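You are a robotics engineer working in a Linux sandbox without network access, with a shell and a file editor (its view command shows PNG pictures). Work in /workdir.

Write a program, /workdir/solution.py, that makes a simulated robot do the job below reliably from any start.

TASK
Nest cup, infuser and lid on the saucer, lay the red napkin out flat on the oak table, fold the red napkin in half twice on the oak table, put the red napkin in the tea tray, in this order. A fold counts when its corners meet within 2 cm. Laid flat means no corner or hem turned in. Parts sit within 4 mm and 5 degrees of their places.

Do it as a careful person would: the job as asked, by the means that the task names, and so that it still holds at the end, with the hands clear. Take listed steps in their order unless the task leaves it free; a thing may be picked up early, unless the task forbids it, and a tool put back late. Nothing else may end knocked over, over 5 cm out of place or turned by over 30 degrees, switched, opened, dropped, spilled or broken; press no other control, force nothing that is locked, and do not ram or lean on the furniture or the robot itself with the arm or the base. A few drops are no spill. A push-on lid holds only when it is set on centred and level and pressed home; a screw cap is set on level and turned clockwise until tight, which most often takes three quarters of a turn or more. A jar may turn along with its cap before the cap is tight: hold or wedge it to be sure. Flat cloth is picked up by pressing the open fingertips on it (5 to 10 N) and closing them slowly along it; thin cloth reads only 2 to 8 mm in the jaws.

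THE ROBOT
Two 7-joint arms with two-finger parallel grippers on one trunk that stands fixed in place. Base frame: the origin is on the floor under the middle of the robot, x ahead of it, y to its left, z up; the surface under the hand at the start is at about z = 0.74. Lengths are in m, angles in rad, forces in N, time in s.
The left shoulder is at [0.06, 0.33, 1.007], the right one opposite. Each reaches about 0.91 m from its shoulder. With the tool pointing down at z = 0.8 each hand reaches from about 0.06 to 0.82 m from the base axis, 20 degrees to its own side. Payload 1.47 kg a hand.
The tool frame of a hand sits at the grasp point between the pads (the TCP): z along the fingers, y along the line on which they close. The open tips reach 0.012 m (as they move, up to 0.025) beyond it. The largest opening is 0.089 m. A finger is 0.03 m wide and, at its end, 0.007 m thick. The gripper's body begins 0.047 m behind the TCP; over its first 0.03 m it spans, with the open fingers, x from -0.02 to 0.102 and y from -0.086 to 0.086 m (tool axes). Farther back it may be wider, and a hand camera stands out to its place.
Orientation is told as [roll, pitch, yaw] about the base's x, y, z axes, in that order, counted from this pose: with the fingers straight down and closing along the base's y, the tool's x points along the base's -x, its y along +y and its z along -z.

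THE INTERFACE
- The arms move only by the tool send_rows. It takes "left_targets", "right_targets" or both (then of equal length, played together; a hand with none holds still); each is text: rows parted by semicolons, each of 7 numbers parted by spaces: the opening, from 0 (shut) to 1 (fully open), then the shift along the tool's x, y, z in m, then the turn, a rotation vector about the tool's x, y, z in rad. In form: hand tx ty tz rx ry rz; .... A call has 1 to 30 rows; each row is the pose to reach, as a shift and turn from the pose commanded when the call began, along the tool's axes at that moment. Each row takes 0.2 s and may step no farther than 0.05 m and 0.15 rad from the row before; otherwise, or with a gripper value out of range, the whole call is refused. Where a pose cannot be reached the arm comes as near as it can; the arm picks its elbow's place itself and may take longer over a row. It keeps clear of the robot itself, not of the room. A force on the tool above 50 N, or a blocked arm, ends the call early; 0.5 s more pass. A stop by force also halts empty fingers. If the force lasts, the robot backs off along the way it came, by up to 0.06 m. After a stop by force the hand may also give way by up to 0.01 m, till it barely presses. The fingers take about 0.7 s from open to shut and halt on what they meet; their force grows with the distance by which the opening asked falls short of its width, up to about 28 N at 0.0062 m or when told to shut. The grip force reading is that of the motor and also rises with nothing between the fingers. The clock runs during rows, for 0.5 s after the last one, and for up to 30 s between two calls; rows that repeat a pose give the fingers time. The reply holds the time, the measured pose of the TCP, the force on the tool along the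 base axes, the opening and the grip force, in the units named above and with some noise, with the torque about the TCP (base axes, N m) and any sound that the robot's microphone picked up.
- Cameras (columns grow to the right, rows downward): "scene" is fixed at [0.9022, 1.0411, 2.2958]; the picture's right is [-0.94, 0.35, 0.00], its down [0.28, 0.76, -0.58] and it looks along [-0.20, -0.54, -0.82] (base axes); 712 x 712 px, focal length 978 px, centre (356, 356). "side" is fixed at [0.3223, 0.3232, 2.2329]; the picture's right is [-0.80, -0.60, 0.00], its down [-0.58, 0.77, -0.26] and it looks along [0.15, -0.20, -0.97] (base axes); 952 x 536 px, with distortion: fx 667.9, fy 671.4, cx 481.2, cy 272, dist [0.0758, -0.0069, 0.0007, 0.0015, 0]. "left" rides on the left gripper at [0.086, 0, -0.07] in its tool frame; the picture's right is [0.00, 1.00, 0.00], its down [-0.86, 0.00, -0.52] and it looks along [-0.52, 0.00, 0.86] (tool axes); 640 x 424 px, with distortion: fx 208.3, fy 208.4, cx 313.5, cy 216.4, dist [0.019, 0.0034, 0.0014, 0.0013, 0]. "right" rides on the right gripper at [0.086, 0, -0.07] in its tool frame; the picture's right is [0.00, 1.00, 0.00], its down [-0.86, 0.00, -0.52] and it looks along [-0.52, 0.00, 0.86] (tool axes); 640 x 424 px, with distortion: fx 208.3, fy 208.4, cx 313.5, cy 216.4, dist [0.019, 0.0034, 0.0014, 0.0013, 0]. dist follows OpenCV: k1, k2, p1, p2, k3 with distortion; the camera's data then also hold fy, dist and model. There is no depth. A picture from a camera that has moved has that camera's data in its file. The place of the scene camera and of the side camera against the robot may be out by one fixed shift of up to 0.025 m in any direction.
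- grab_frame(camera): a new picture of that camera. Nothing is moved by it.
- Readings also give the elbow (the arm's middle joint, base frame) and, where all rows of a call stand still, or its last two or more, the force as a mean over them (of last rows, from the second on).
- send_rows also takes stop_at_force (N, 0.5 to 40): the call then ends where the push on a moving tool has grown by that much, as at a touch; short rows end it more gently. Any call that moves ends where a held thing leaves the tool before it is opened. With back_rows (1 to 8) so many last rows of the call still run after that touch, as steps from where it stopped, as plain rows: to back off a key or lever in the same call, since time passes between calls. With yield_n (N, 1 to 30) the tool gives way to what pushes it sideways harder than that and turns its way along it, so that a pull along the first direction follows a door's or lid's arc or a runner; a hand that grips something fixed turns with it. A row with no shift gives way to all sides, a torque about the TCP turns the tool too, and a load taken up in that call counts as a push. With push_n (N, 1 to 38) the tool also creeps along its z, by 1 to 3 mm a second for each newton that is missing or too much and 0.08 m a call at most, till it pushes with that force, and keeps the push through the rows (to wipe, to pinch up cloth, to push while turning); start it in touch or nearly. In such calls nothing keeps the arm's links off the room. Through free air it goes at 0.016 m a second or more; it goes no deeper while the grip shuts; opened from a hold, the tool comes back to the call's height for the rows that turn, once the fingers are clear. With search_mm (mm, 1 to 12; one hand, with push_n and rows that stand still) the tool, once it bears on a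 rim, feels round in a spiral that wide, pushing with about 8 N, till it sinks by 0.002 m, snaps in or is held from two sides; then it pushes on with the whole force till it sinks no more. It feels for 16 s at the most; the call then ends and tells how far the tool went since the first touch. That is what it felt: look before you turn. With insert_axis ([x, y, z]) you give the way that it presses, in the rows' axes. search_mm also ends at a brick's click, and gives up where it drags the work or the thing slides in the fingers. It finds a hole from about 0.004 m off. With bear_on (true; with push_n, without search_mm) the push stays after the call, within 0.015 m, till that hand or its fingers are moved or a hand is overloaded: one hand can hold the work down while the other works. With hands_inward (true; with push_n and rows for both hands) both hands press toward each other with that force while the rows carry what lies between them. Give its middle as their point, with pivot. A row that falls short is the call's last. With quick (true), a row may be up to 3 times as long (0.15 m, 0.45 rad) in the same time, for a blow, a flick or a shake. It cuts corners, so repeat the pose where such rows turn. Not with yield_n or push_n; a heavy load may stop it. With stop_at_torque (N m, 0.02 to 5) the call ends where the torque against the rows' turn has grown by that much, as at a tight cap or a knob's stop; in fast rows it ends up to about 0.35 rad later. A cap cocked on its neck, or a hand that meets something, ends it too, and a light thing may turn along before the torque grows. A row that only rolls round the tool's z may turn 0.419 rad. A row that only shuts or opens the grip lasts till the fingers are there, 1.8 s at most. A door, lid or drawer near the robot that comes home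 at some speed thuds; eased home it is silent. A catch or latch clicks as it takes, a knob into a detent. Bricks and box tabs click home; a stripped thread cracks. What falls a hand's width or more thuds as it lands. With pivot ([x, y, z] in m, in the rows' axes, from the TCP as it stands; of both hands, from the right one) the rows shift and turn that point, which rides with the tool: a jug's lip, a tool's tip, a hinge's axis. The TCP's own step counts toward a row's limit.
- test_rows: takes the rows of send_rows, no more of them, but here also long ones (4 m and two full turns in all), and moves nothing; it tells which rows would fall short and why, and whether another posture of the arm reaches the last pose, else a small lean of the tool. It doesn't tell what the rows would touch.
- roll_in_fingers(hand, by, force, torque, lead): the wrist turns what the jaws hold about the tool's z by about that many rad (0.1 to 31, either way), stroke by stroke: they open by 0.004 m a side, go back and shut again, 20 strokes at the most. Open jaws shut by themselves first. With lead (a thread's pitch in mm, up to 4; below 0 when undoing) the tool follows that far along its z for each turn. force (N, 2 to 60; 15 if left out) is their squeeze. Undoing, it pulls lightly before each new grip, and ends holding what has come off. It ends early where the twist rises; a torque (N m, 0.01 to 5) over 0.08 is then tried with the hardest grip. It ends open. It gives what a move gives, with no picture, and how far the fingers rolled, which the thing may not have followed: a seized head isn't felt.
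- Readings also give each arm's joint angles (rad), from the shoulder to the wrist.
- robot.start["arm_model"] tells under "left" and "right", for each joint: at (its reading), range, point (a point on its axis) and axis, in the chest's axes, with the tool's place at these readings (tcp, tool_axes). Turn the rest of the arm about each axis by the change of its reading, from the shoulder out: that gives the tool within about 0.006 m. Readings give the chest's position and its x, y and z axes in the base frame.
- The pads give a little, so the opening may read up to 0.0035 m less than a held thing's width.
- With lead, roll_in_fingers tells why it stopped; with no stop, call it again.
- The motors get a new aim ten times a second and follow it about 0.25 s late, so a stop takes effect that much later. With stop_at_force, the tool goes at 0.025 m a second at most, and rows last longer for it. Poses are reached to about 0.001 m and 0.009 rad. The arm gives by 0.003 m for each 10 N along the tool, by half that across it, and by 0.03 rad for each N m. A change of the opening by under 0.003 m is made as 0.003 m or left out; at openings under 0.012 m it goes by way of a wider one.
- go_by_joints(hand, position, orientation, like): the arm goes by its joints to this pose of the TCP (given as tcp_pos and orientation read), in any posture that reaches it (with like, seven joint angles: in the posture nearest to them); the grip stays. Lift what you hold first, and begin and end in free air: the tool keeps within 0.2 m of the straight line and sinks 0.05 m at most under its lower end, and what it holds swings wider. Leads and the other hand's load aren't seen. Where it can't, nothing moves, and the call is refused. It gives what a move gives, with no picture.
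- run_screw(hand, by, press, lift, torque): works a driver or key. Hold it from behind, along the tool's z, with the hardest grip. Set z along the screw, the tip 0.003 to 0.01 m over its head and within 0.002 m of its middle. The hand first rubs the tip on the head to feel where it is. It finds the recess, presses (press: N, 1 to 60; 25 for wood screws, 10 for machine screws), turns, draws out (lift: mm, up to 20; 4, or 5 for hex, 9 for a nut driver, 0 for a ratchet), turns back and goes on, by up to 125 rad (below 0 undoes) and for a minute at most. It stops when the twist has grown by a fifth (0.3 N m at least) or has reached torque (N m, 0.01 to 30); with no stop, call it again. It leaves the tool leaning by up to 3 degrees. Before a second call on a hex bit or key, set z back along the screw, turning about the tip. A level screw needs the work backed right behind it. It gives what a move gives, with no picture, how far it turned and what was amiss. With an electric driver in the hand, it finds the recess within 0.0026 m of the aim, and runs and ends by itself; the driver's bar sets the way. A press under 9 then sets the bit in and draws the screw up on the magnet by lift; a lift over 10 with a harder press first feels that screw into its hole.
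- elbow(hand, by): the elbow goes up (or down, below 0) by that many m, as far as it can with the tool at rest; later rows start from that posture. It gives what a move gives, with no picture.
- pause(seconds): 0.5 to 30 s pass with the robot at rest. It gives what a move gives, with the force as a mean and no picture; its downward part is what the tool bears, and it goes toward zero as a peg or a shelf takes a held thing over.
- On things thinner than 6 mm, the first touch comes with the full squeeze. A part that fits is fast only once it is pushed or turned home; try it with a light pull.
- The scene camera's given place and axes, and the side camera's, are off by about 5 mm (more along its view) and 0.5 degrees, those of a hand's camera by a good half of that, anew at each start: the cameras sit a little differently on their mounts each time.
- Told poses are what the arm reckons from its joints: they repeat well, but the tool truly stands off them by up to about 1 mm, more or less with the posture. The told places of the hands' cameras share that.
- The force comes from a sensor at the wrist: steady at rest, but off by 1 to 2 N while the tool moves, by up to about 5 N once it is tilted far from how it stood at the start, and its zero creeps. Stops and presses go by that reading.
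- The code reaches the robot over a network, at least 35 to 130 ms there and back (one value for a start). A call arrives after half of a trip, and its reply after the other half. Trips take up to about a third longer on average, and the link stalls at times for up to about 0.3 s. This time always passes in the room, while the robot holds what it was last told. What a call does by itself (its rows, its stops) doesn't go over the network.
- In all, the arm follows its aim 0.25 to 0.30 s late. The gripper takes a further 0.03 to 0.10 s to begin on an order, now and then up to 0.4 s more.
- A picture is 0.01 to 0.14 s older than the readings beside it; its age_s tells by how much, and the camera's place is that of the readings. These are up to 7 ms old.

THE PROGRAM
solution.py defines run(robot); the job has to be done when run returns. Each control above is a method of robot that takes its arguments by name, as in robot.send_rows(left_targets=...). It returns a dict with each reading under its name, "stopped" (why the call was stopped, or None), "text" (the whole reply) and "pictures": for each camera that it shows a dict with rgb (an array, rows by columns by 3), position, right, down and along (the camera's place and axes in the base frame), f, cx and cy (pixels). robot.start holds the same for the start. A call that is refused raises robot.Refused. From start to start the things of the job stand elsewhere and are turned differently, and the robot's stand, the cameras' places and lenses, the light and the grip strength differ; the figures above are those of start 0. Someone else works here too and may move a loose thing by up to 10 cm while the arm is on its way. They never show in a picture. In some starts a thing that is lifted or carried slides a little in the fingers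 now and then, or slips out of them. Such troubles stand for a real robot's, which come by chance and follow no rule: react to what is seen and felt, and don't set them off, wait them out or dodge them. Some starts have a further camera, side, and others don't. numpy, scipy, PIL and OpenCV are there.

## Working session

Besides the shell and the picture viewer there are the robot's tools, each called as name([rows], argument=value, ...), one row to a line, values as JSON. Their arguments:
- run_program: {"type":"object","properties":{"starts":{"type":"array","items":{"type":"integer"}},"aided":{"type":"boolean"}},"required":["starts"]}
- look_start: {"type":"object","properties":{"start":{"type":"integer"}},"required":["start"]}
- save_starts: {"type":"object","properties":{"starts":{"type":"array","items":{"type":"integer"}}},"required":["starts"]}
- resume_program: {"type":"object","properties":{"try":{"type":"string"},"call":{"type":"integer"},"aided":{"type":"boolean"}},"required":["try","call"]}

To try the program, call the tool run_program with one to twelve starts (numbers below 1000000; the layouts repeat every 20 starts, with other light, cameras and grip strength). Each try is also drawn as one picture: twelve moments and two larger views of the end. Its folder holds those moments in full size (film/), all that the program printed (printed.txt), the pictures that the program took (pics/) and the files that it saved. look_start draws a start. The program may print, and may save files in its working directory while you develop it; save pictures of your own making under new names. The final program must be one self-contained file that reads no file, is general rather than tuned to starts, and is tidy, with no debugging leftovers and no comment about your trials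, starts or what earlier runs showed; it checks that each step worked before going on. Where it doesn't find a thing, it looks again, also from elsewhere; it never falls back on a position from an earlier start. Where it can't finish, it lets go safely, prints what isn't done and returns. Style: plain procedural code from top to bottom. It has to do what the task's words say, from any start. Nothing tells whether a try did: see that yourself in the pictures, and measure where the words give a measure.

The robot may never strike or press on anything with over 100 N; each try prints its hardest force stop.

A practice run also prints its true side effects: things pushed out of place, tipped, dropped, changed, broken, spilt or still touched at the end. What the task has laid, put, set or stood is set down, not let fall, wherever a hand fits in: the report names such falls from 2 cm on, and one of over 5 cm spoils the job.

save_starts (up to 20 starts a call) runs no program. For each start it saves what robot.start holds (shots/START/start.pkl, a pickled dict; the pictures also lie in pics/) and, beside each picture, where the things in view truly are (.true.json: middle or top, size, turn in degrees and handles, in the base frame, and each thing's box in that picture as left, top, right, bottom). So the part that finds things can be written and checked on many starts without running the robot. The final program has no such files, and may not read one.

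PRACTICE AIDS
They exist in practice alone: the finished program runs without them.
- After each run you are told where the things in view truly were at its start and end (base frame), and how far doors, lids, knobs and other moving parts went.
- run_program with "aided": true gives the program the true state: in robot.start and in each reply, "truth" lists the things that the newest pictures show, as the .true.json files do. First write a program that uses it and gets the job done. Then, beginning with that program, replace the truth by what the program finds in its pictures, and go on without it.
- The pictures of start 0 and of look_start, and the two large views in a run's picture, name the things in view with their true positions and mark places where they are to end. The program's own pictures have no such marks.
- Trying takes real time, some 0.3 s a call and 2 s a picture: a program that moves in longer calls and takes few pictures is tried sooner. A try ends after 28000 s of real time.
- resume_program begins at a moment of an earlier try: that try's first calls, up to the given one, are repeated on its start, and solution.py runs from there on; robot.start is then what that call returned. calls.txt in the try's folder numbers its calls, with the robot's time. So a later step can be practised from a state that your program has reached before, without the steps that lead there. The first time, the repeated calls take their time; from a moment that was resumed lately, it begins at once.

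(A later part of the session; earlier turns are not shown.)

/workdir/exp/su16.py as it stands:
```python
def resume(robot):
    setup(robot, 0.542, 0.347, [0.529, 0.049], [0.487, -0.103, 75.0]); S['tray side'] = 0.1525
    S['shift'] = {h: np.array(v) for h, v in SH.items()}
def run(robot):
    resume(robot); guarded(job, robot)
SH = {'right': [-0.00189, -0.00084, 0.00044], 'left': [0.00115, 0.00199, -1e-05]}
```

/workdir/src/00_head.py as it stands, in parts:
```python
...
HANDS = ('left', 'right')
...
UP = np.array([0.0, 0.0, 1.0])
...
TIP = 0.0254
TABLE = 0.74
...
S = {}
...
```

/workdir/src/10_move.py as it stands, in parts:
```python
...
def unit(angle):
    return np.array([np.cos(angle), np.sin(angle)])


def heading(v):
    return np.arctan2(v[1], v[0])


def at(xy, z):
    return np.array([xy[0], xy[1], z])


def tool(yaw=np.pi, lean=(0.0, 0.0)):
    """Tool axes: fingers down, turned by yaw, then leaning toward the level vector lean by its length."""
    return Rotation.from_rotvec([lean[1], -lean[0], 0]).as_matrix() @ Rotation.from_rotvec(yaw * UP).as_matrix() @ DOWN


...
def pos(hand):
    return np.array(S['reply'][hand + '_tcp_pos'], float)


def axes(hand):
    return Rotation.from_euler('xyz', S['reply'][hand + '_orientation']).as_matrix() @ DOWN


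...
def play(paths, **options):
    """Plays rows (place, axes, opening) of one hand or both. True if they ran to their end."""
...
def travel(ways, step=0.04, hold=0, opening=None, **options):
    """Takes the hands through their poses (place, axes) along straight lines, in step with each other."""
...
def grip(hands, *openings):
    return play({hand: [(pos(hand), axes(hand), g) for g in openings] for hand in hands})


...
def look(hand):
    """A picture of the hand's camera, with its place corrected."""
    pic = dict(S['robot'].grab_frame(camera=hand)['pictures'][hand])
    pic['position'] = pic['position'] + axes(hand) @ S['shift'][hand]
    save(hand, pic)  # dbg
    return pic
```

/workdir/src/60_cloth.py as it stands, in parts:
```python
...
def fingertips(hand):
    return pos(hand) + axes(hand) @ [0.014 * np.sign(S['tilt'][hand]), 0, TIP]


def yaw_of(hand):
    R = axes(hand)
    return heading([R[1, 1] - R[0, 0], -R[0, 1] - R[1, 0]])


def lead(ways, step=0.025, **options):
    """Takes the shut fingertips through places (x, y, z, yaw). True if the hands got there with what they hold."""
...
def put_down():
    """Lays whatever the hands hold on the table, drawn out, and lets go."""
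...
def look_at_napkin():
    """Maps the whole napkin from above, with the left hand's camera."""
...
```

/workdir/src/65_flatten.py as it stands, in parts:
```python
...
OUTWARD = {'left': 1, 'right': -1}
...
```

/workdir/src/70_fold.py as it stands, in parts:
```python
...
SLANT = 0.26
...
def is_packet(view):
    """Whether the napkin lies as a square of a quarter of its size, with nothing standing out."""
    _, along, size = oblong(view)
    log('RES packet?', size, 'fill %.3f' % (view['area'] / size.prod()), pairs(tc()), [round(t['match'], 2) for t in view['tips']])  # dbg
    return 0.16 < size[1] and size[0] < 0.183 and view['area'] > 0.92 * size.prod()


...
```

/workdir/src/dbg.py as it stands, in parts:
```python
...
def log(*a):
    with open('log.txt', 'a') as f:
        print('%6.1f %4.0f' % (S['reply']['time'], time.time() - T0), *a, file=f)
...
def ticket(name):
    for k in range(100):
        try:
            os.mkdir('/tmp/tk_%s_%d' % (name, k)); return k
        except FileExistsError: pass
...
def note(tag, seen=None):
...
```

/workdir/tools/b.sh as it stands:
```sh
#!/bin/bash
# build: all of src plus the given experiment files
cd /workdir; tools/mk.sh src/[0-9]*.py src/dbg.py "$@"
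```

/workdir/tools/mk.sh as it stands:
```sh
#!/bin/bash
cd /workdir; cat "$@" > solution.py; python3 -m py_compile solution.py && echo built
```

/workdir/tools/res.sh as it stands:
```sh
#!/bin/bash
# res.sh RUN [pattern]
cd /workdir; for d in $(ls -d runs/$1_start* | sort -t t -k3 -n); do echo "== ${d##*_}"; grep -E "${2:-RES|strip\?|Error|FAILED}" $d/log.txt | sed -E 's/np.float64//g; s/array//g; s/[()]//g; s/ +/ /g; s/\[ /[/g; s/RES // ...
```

View /workdir/view/m.png

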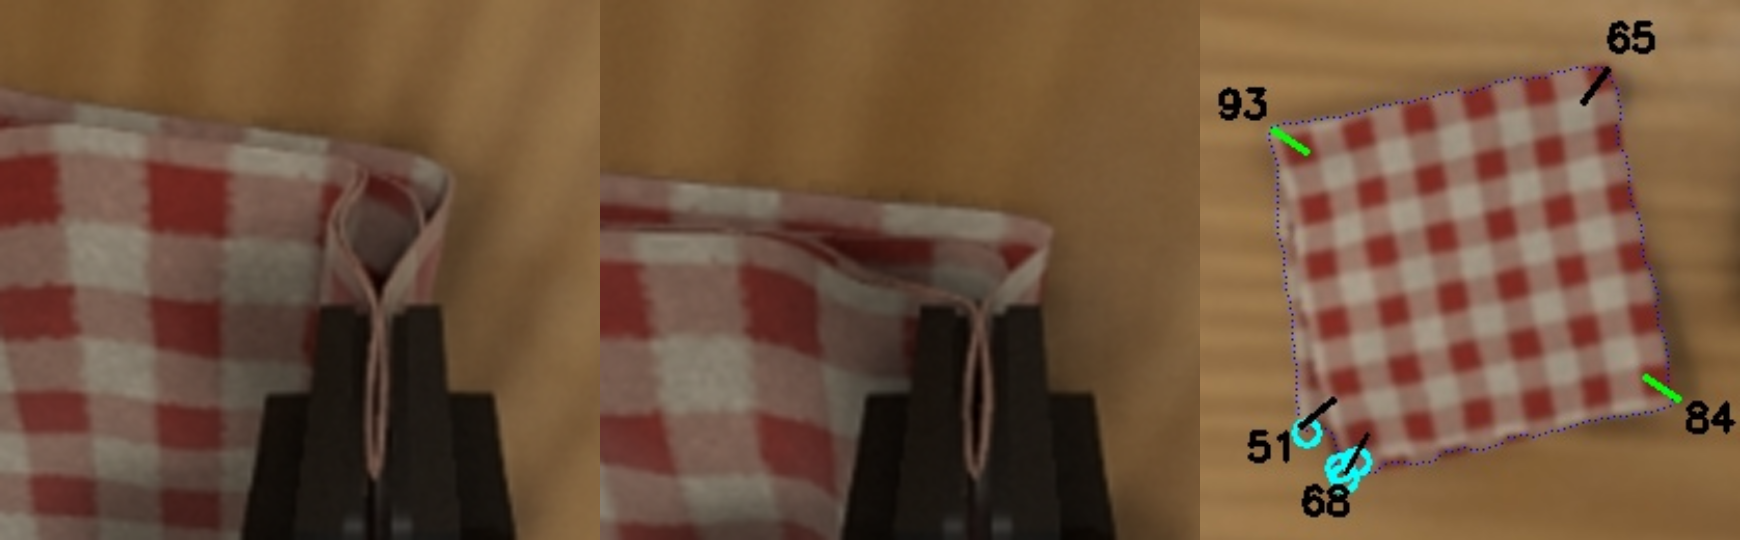

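```bash
cd /workdir && sed -n '/^def end_corner/,/^def carry/p' exp/pageturn70_fold.py | grep -v "# dbg" | cut -c1-190; for r in $(seq 96 115); do d=$(ls -d runs/${r}_start* runs/0${r}_start* 2>/dev/null); [ -f $d/log.txt ] && { echo "== $r"; grep RES $d/log.txt | sed -E 's/ +/ /g' | cut -d' ' -f5- | cut -c1-95 | tail -4; }; done 2>/dev/null | tail -48
```

```text
def end_corner(view, xy, outs):
    """Where two edges of the outline meet near xy, or None. outs are the ways that these edges face."""
    if view is None:
        return None
    local = (view['outline'] - xy) @ np.transpose(outs)
    local = local[np.abs(local).max(1) < 0.07]
    if len(local) < 40:
        return None
    tip = local[local.sum(1).argmax()]
    edges = [local[(np.abs(local[:, k] - tip[k]) < 0.015) & (np.abs(tip[1 - k] - 0.02 - local[:, 1 - k]) < 0.014), k] for k in (0, 1)]
    if min(map(len, edges)) > 10:
        return xy + np.array([np.median(edge) for edge in edges]) @ outs


def slide_finger(hands, way, start, end, **options):
    """Changes the opening so that one finger of each hand stays where it is and the other goes along way."""
    openings = np.linspace(start, end, round(abs(end - start) / 0.035) + 2)[1:]
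    play({hand: [(pos(hand) + at(way, 0) * abs(g - start) * WIDEST / 2, axes(hand), g) for g in openings] for hand in hands}, **options)


def press(poses, opening, push):
    """Sets the fingertips down at their poses and pushes."""
    travel({hand: [(p + 0.03 * UP, R), (p + 0.004 * UP, R)] for hand, (p, R) in poses.items()}, step=0.02, hold=1, opening=opening)
    play({hand: [(pos(hand), axes(hand), opening)] * 7 for hand in poses}, push_n=push)


def scoop(poses, way):
    """Presses the open fingers down astride the napkin's edge. The outer ones then push it along way against the inner ones."""
    press(poses, SCOOP, 8)
    for start, end in ((SCOOP, 0.6 * SCOOP), (0.6 * SCOOP, 0.15), (0.15, 0.0)):
        slide_finger(poses, way, start, end, push_n=8)
    travel({hand: [(pos(hand) + 0.03 * UP, axes(hand))] for hand in poses}, step=0.006)
    return all(holds(hand) for hand in poses)


def smooth(spots, way, yaws):
    """One finger of each hand holds the layers down at its spot while the other strokes them along way."""
    poses = {hand: tips_at(hand, at(xy, TABLE + 0.003), yaws[hand]) for hand, xy in spots.items()}
    travel({hand: [(p + 0.05 * UP, R)] for hand, (p, R) in poses.items()}, opening=0.1)
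    press(poses, 0.1, 5)
    slide_finger(poses, way, 0.1, 0.9, push_n=5)
    travel({hand: [(pos(hand) + 0.06 * UP, axes(hand))] for hand in poses}, step=0.015)


def second_fold(view):
    """Scoops up both layers at the strip's near end with both hands and turns them over onto its far end."""
    middle, along, size = oblong(view)
    along = along * np.sign(along[0])
    across = along[::-1] * [-1, 1]
    corner = lambda hand, end: middle + end * size[0] / 2 * along + OUTWARD[hand] * size[1] / 2 * across
    find = lambda hand, end, seen: end_corner(seen, corner(hand, end), [end * along, OUTWARD[hand] * across])
    yaws = {hand: heading(-OUTWARD[hand] * across) for hand in HANDS}
    turned = {hand: tool(yaws[hand], 0.0014 / (SCOOP * WIDEST) * along) for hand in HANDS}
    depth = SCOOP * WIDEST - SCOOP_OUTSIDE
    spot = lambda hand, xy: xy - OUTWARD[hand] * SCOOP_INSET[hand] * across + (depth - SCOOP * WIDEST / 2) * along
    S['tilt'] = {hand: 0.0 for hand in HANDS}
    for hand in HANDS:
        go(hand, at(spot(hand, corner(hand, -1)) + OUTWARD[hand] * 0.06 * across, 0.93), turned[hand])
    travel({hand: [(at(spot(hand, corner(hand, -1)), TABLE + 0.105), turned[hand])] for hand in HANDS}, opening=SCOOP)
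    near = {}
    for hand in HANDS:
        close = map_cloth(look(hand), corner(hand, -1), 0.2)
        near[hand] = find(hand, -1, close)
        if near[hand] is None or shift_between(view, close, spot(hand, near[hand])) is None:
            return
    caught = scoop({hand: (at(spot(hand, near[hand]), TABLE) - turned[hand] @ [0, 0, tip_reach(SCOOP)], turned[hand]) for hand in HANDS}, along)
    close = map_cloth(look('left'), near['left'], 0.2)
    behind = near['left'] + np.array([(s, -t) for s in (0.025, 0.035, 0.045) for t in (0.018, 0.023, 0.028)]) @ [along, across]
    if not caught or close and sample(close, 'mask', behind).mean() > 0.3:
        travel({hand: [(pos(hand) - 0.027 * UP, axes(hand))] for hand in HANDS}, step=0.01)
        slide_finger(HANDS, -along, 0.0, SCOOP + 0.1, push_n=5)
        return lift_off(HANDS)
    starts = {hand: fingertips(hand)[:2] for hand in HANDS}
    radius = SIDE / 2 - depth
    arc = lambda angle: (radius + (radius - 0.004) * np.sin(angle), 0.012 + (radius - 0.02) * np.cos(angle))
    places = lambda steps: {hand: [(*(starts[hand] + s * along), TABLE + z, yaws[hand]) for s, z in steps] for hand in HANDS}
    if not lead(places([arc(-0.9), arc(-0.5), arc(0.0), arc(0.35)]), step=0.02):
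        return put_down()
    far = {hand: find(hand, 1, map_cloth(look(hand), corner(hand, 1), 0.14)) for hand in HANDS}
    far = {hand: corner(hand, 1) if far[hand] is None else far[hand] for hand in HANDS}
    turn = wrap(heading(far['left'] - far['right']) - heading(near['left'] - near['right']))
    along, across = unit(heading(along) + turn), unit(heading(across) + turn)
    goal = far['left'] - (SCOOP_INSET['left'] + 0.003) * across - (depth + 0.008) * along
    span = starts['right'] - starts['left']
    goals = {'left': goal, 'right': goal + np.linalg.norm(span) * unit(heading(span) + turn)}
    places = lambda steps: {hand: [(*(goals[hand] + (s - 2 * radius) * along), TABLE + z, yaws[hand] + turn) for s, z in steps] for hand in HANDS}
    lead(places([arc(0.8), arc(1.1), arc(1.4)]), step=0.015)
    lead(places([(2 * radius, 0.008)]), step=0.008)
    slide_finger(HANDS, along, 0.0, 0.6)
    lead({hand: [(*(fingertips(hand)[:2] + 0.03 * along), TABLE + 0.025, yaws[hand] + turn)] for hand in HANDS}, step=0.008)
    travel({hand: [(pos(hand) + 0.04 * UP, axes(hand))] for hand in HANDS})
    for s in (-0.028, 0.01):
        smooth({hand: goals[hand] + s * along for hand in HANDS}, along, {hand: yaws[hand] + turn for hand in HANDS})
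    lift_off(HANDS)
    S['napkin'], S['fold way'] = far['left'] - SIDE / 4 * (along + across), -along


def carry_to_tray(view):
iron a [ 7 62 163 167] s [-70 -54 101 101] z [13 11 1 1] max 235 tip [159 58] 0.0356 0.0348
end a [ 6 60 163 167] s [-70 -55 101 101] z [13 11 1 1] max 235 tip [159 58] 0.0356 0.0351
== 104
== 105
start a [-167 -168 167 170] s [82 75 84 83] z [ 1 10 1 1] max 339 tip [-148 62] 0.0528 0.0536
pinch a [-181 -156 147 151] s [75 71 90 89] z [ 1 53 1 1] max 332 tip [-150 63] 0.0109 0.0039
== 106
start a [-167 -168 167 170] s [82 75 84 83] z [ 1 10 1 1] max 339 tip [-149 63] 0.0528 0.0536
pinch a [-122 -123 162 168] s [81 62 86 84] z [30 56 1 1] max 296 tip [-122 61] 0.0023 0.0036
== 107
down a [ 52 121 165 169] s [-24 79 83 82] z [7 9 2 1] max 158 tip [120 61] 0.0021 0.0031
open a [ 55 134 166 170] s [-25 74 82 82] z [ 6 38 1 1] max 157 tip [145 60] 0.0489 0.0491
nudge a [ 72 178 166 170] s [-31 91 86 86] z [5 8 1 1] max 161 tip [175 58] 0.0489 0.0491
end a [ 72 178 166 170] s [-31 91 86 86] z [5 8 1 1] max 161 tip [174 58] 0.0489 0.0491
== 108
start a [-167 -168 167 170] s [82 75 84 83] z [ 1 10 1 1] max 339 tip [-149 63] 0.0528 0.0536
pinch a [-122 -123 164 169] s [81 59 85 83] z [28 52 1 1] max 297 tip [-122 61] 0.0029 0.0031
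== 109
start a [-167 -168 167 170] s [82 75 84 83] z [ 1 10 1 1] max 339 tip [-148 62] 0.0528 0.0536
pinch a [-124 -125 166 169] s [80 71 84 83] z [28 55 1 1] max 299 tip [-124 62] 0.0031 0.0036
== 110
down a [113 113 168 173] s [82 79 81 79] z [ 9 24 2 1] max 64 tip [113 60] 0.0029 0.0036
open a [112 114 167 172] s [81 84 84 82] z [10 24 2 1] max 62 tip [140 62] 0.0551 0.0551
nudge a [169 186 166 171] s [95 95 90 90] z [13 5 1 1] max 21 tip [170 61] 0.0551 0.0551
end a [169 186 166 171] s [95 95 90 90] z [13 5 1 1] max 21 tip [170 61] 0.0551 0.0551
== 111
down a [100 100 158 164] s [81 83 84 83] z [14 28 1 1] max 69 tip [100 58] 0.0029 0.0036
nudge a [127 156 157 163] s [83 87 88 87] z [20 15 2 1] max 41 tip [153 57] 0.0549 0.0551
smooth a [146 166 163 169] s [85 87 88 86] z [11 8 2 1] max 25 tip [111 58] 0.0764 0.0551
smooth a [149 168 166 171] s [87 89 89 88] z [11 7 2 1] max 24 tip [107 -58] 0.0751 0.0551
== 112
down a [ 81 80 161 165] s [76 79 85 84] z [15 21 1 1] max 87 tip [81 60] 0.0031 0.0052
nudge a [ 83 79 161 165] s [78 76 86 86] z [ 5 10 1 1] max 86 tip [134 59] 0.0541 0.0528
smooth a [ 84 106 163 167] s [79 79 86 85] z [ 5 17 1 1] max 83 tip [113 60] 0.0759 0.0528
smooth a [109 132 181 185] s [69 75 91 91] z [11 21 2 1] max 80 tip [109 -57] 0.0741 0.0528
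== 113
start a [-168 -169 166 169] s [79 73 82 81] z [ 1 10 1 1] max 339 [-169 79] [-162 -83]
pinch a [-166 -136 164 167] s [65 74 83 81] z [ 1 47 1 1] max 334 tip [-135 56] 0.0021 0.0031
back a [-185 -165 150 154] s [71 76 95 95] z [0 5 1 1] max 340 tip [-160 55] 0.0515 0.052
== 114
start a [-168 -169 166 169] s [79 72 82 81] z [ 1 10 1 1] max 339 [-169 78] [-161 -83]
pinch a [-101 -101 162 166] s [71 73 83 82] z [31 35 1 1] max 269 tip [-100 56] 0.0031 0.0047
back a [-107 -131 163 168] s [65 72 84 82] z [0 4 1 1] max 299 tip [-142 56] 0.084 0.0848
== 115
down a [ 86 85 166 170] s [81 63 84 83] z [10 28 1 1] max 91 tip [86 59] 0.0029 0.0052
nudge a [140 137 183 186] s [72 69 75 72] z [20 13 2 1] max 51 tip [142 59] 0.0533 0.0536
smooth a [138 131 179 183] s [85 71 75 74] z [19 11 1 1] max 53 tip [85 60] 0.0803 0.0803
smooth a [159 135 184 188] s [72 69 70 68] z [15 4 1 1] max 53 tip [118 58] 0.0796 0.0796
```

```bash
cd /workdir && tail -12 runs/159_start16/calls.txt | cut -c1-70 | tr '\n' ';'; cat > exp/m9.py <<'EOF'
CASES = [(0.04, 0.45, 0.016, 1.0), (0.04, 0.45, 0.016, 1.5)]
def job(robot):
    up, op, deeper, flap = CASES[ticket('m9a')]
    S['order'] = [1, 2, 3, 0]; S['tilt'] = {hand: 0.2 for hand in HANDS}
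    between = (fingertips('left') - fingertips('right'))[:2]; across = unit(heading(between))
    S['frame'] = fingertips('left')[:2] - 0.075 * across, across[::-1] * [1, -1], across
    lead({hand: [(*fingertips(hand)[:2], TABLE + up, yaw_of(hand))] for hand in HANDS}, step=0.01); note('up')
    for hand in ('right', 'left'):
        p, R = pos(hand), axes(hand)
        play({hand: [(p, R, op), (p - deeper * UP, R, op), (p - deeper * UP, R, op), (p - deeper * UP, R, 0.25), (p - deeper * UP, R, 0.1), (p - deeper * UP, R, 0), (p - deeper * UP, R, 0)]})
        note(hand); look(hand)
    end = np.array([0.50, 0.2225])
    places = lambda steps: {hand: [(*(end + [ahead, 0] + span * unit(SLANT + np.pi / 2)), TABLE + z, SLANT - OUTWARD[hand] * np.pi / 2)
                                       for ahead, z in steps] for hand, span in zip(HANDS, (np.linalg.norm(between) + 0.001, 0))}
    path = [(-0.23, 0.16), (-0.23, 0.135), (-0.17, 0.115), (-0.115, 0.095), (-0.08, 0.065), (-0.055, 0.03), (-0.04, 0.016), (0, 0.006)]
    lead({hand: [(*fingertips(hand)[:2], TABLE + 0.16, yaw_of(hand))] for hand in HANDS}, step=0.02)
    S['tilt'] = {hand: 0.05 for hand in HANDS}
    lead(places(path[:1]), hold=2)
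    S['frame'] = end, unit(SLANT), unit(SLANT + np.pi / 2); note('hang'); look('left')
    lead(places(path[1:6]), step=0.02); note('30')
    lead(places(path[6:]), step=0.008); note('down'); look('left')
    S['held'] = {hand: {'opening': 0.8, 'flap': flap * np.sign(axes(hand)[0, 1])} for hand in HANDS}
    put_down(); note('end')
    S['napkin'] = end + [-0.07, 0.06]; is_packet(look_at_napkin())
EOF
cat > tools/z.py <<'EOF'
# z.py RUN [y0 y1 x0 x1 scale]: zoomed hand pictures of a run and its last map
import sys, cv2, numpy as np, glob
d = glob.glob('/workdir/runs/%s_start*' % sys.argv[1])[0]
y0, y1, x0, x1, k = map(int, sys.argv[2:7]) if len(sys.argv) > 2 else (150, 320, 245, 375, 2)
fs = sorted(glob.glob(d + '/pics/*_left.png') + glob.glob(d + '/pics/*_right.png'))[:-1][-5:]
ims = [cv2.resize(cv2.imread(f)[y0:y1, x0:x1], None, fx=k, fy=k, interpolation=cv2.INTER_CUBIC) for f in fs]
h = ims[0].shape[0]
ims.append(cv2.resize(cv2.imread(sorted(glob.glob(d + '/v*.jpg'))[-1])[90:350, 90:350], (h, h)))
cv2.imwrite('/workdir/view/m.png', np.hstack(ims))
EOF
tools/b.sh exp/m9.py exp/su16.py
```

```text
134 218.2 s send_rows;135 219.9 s send_rows;136 221.1 s send_rows;137 231.4 s send_rows;138 233.4 s send_rows;139 233.6 s grab_frame;140 233.7 s grab_frame;141 233.8 s grab_frame;142 236.4 s send_rows;143 239.5 s send_rows;144 239.6 s grab_frame;145 239.7 s grab_frame;built
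```

resume_program(try="159_start16", call=138, aided=true)

```text
start 16: the program ran to its end; ended at 281 s after 28 calls; force stops 0; side effects: none; picture: runs/162_start16/film.png
truly, at the start (base frame, m): green cup middle [0.439, -0.069, 0.783], turned 75.0 degrees; steel infuser middle [0.545, -0.098, 0.777], turned 75.0 degrees; green lid middle [0.466, -0.18, 0.761], turned 75.0 degrees; red napkin middle [0.625, 0.385, 0.756], its own corners [[0.659, 0.438, 0.74], [0.722, 0.393, 0.747], [0.698, 0.253, 0.741], [0.494, 0.433, 0.741]], 34% lying open; oak table top [0.624, -0.085, 0.74], turned 90.0 degrees; tea tray top [0.487, -0.103, 0.746], turned -105.0 degrees; tea tray middle [0.487, -0.103, 0.751], turned -105.0 degrees; saucer middle [0.529, 0.049, 0.752], turned 75.0 degrees
truly, at the end (base frame, m): green cup middle [0.439, -0.069, 0.783], turned 75.0 degrees; steel infuser middle [0.545, -0.098, 0.777], turned 75.0 degrees; green lid middle [0.466, -0.18, 0.761], turned 75.0 degrees; red napkin middle [0.447, 0.285, 0.743], its own corners [[0.35, 0.347, 0.741], [0.349, 0.345, 0.741], [0.355, 0.341, 0.752], [0.37, 0.362, 0.741]], 26% lying open; oak table top [0.624, -0.085, 0.74], turned 90.0 degrees; tea tray top [0.487, -0.103, 0.746], turned -105.0 degrees; tea tray middle [0.487, -0.103, 0.751], turned -105.0 degrees; saucer middle [0.529, 0.049, 0.752], turned 75.0 degrees
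```

```bash
cd /workdir; tools/res.sh '162' 'RES|stop|Error'; python3 tools/z.py 162
```

```text
== start16
up a [-118 -119 117 125] s [82 77 82 78] z [1 9 2 1] max 244 tip [0 75] 0.0031 0.0039
right a [-117 -116 116 125] s [80 75 80 76] z [1 9 2 1] max 241 tip [0 75] 0.0031 0.0031
left a [-115 -114 110 116] s [80 75 84 82] z [1 8 1 1] max 230 tip [0 75] 0.0031 0.0031
hang a [-225 -237 -220 -224] s [205 204 213 205] z [31 41 44 29] max 20 tip [-222 201] 0.0031 0.0031
30 a [-162 -157 -135 -161] s [165 161 176 166] z [1 11 1 1] max 29 tip [-53 157] 0.0031 0.0031
down a [-116 -111 -92 -116] s [155 150 167 156] z [1 12 1 1] max 28 tip [2 142] 0.0031 0.0031
stop: ['right hand out of reach, approached as far as the arm can', 'row 16 row 16: the arm is stretched; short by 0.001 m an
end a [-114 -110 -90 -113] s [157 152 168 159] z [1 12 1 1] max 28 tip [31 142] 0.0785 0.0785
packet? [0.1794 0.1746] fill 0.927 [2. 13. 13. 25. 27. 28.] [0.93, 0.82, 0.75, 0.68, 0.52]
```

View /workdir/view/m.png

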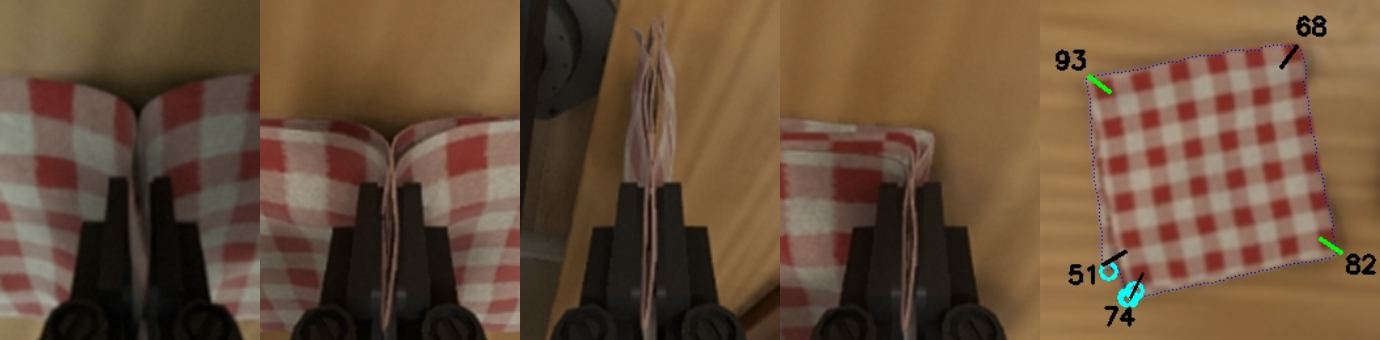

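```bash
cd /workdir && grep -n "" runs/162_start16/calls.txt | sed -n '139,156p' | cut -d: -f2 | cut -c1-40 | tr '\n' ';'; grep "RES hang" runs/162_start16/log.txt | cut -c1-20; cat > exp/m10.py <<'EOF'
CASES = [(0.9, 0.028, 0.4), (0.65, 0.01, 0.4)]
def job(robot):
    roll, low, slant = CASES[ticket('m10a')]
    S['order'] = [1, 2, 3, 0]; S['tilt'] = {hand: 0.05 for hand in HANDS}
    end = np.array([0.48, 0.20]); way = -unit(slant); across = unit(slant + np.pi / 2)
    S['frame'] = end, way, across
    def poses(steps):
        out = {}
        for hand, span in zip(HANDS, (0.1416, 0)):
            out[hand] = []
            for ahead, z, r in steps:
                yaw = slant - OUTWARD[hand] * np.pi / 2
                R = Rotation.from_rotvec(-r * at(across, 0)).as_matrix() @ tool(yaw, unit(yaw) * 0.05)
                out[hand].append((at(end + ahead * way + span * across, TABLE + z) - R @ [0.014, 0, TIP], R))
        return out
    travel(poses([(0.05, 0.18, 0.3), (-0.19, 0.16, roll)]), step=0.025, hold=3); note('hang'); look('left')
    travel(poses([(-0.19, 0.125, roll), (-0.135, 0.105, roll), (-0.085, 0.085, roll)]), step=0.02); note('85'); look('left')
    travel(poses([(-0.05, 0.05, roll), (-0.02, low, roll), (0, low, roll)]), step=0.01); note('down'); look('left')
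    log('RES', S['reply']['left_wrist_force'], S['reply']['right_wrist_force'])
    grip(HANDS, 0.2); note('open')
    travel(poses([(0.065, low, roll), (0.08, low + 0.05, roll)]), step=0.008); note('end')
    travel(poses([(0.08, 0.2, 0.2)]))
    S['napkin'] = end + [0.02, 0.09]; is_packet(look_at_napkin())
EOF
tools/b.sh exp/m10.py exp/su16.py
```

```text
139 235.1 s send_rows;140 235.2 s grab_frame;141 243.2 s send_rows;142 243.3 s grab_frame;143 243.4 s grab_frame;144 251.5 s send_rows;145 251.6 s grab_frame;146 251.7 s grab_frame;147 254.0 s send_rows;148 257.0 s send_rows;149 257.1 s grab_frame;150 257.2 s grab_frame;151 261.7 s send_rows;152 261.8 s grab_frame;153 264.6 s send_rows;154 264.7 s grab_frame;155 264.8 s grab_frame;156 265.9 s send_rows; 257.0  200 RES hang
built
```

resume_program(try="162_start16", call=147, aided=true)

```text
start 16: the program ran to its end; ended at 279 s after 27 calls; force stops 0; side effects: napkin is still touched; picture: runs/163_start16/film.png
truly, at the start (base frame, m): green cup middle [0.439, -0.069, 0.783], turned 75.0 degrees; steel infuser middle [0.545, -0.098, 0.777], turned 75.0 degrees; green lid middle [0.466, -0.18, 0.761], turned 75.0 degrees; red napkin middle [0.625, 0.385, 0.756], its own corners [[0.659, 0.438, 0.74], [0.722, 0.393, 0.747], [0.698, 0.253, 0.741], [0.494, 0.433, 0.741]], 34% lying open; oak table top [0.624, -0.085, 0.74], turned 90.0 degrees; tea tray top [0.487, -0.103, 0.746], turned -105.0 degrees; tea tray middle [0.487, -0.103, 0.751], turned -105.0 degrees; saucer middle [0.529, 0.049, 0.752], turned 75.0 degrees
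truly, at the end (base frame, m): green cup middle [0.439, -0.069, 0.783], turned 75.0 degrees; steel infuser middle [0.545, -0.098, 0.777], turned 75.0 degrees; green lid middle [0.466, -0.18, 0.761], turned 75.0 degrees; red napkin middle [0.491, 0.279, 0.744], its own corners [[0.541, 0.384, 0.743], [0.536, 0.382, 0.742], [0.529, 0.379, 0.741], [0.521, 0.386, 0.744]], 27% lying open; oak table top [0.624, -0.085, 0.74], turned 90.0 degrees; tea tray top [0.487, -0.103, 0.746], turned -105.0 degrees; saucer middle [0.529, 0.049, 0.752], turned 75.0 degrees; tea tray middle [0.487, -0.103, 0.751], turned -105.0 degrees
```

```bash
cd /workdir; tools/res.sh '163' 'RES|stop|Error' 170; python3 tools/z.py 163 130 320 180 450 2
```

```text
== start16
hang a [-200 -183 -207 -202] s [146 142 153 141] z [35 41 55 34] max 30 tip [-190 141] 0.0031 0.0031
85 a [-158 -149 -146 -164] s [148 147 158 149] z [1 1 3 2] max 20 tip [-85 142] 0.0031 0.0031
down a [-122 -115 -110 -128] s [146 146 155 146] z [2 1 4 2] max 20 tip [0 142] 0.0031 0.0031
[0.0, -0.1, 0.2] [0.1, 0.1, 0.1]
open a [-122 -115 -110 -128] s [146 146 155 146] z [2 1 4 3] max 20 tip [0 142] 0.0179 0.0172
stop: ['left hand out of reach, approached as far as the arm can', "row 4 row 4: the arm would meet the robot's body; short by 0.005 m and 0.0 rad"] {'left': [0.3892, 0.3
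end a [-122 -115 -110 -128] s [146 146 155 146] z [2 1 4 3] max 20 tip [23 142] 0.0179 0.0172
stop: ['left hand out of reach, approached as far as the arm can', "row 1 row 1: the arm would meet the robot's body; short by 0.031 m and 0.122 rad"] {'left': [0.3894, 0
stop: ['left hand out of reach, approached as far as the arm can', "row 1 row 1: the arm would meet the robot's body; short by 0.036 m and 0.0 rad"] {'left': [0.3895, 0.3
stop: ['right hand out of reach, approached as far as the arm can', 'row 2 row 2: the arm would meet the other arm; short by 0.024 m and 0.0 rad'] {'right': [0.423, 0.191
stop: ['left hand out of reach, approached as far as the arm can', "row 1 row 1: the arm would meet the robot's body; short by 0.019 m and 0.122 rad"] {'left': [0.3894, 0
stop: ['left hand out of reach, approached as far as the arm can', "row 1 row 1: the arm would meet the robot's body; short by 0.023 m and 0.122 rad"] {'left': [0.3894, 0
stop: ['left hand out of reach, approached as far as the arm can', "row 1 row 1: the arm would meet the robot's body; short by 0.023 m and 0.122 rad"] {'left': [0.3894, 0
stop: ['left hand out of reach, approached as far as the arm can', "row 1 row 1: the arm would meet the robot's body; short by 0.023 m and 0.122 rad"] {'left': [0.3894, 0
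packet? [0.171 0.1013] fill 0.647 [5. 8. 11. 13. 16. 20.] [0.47, 0.59]
```

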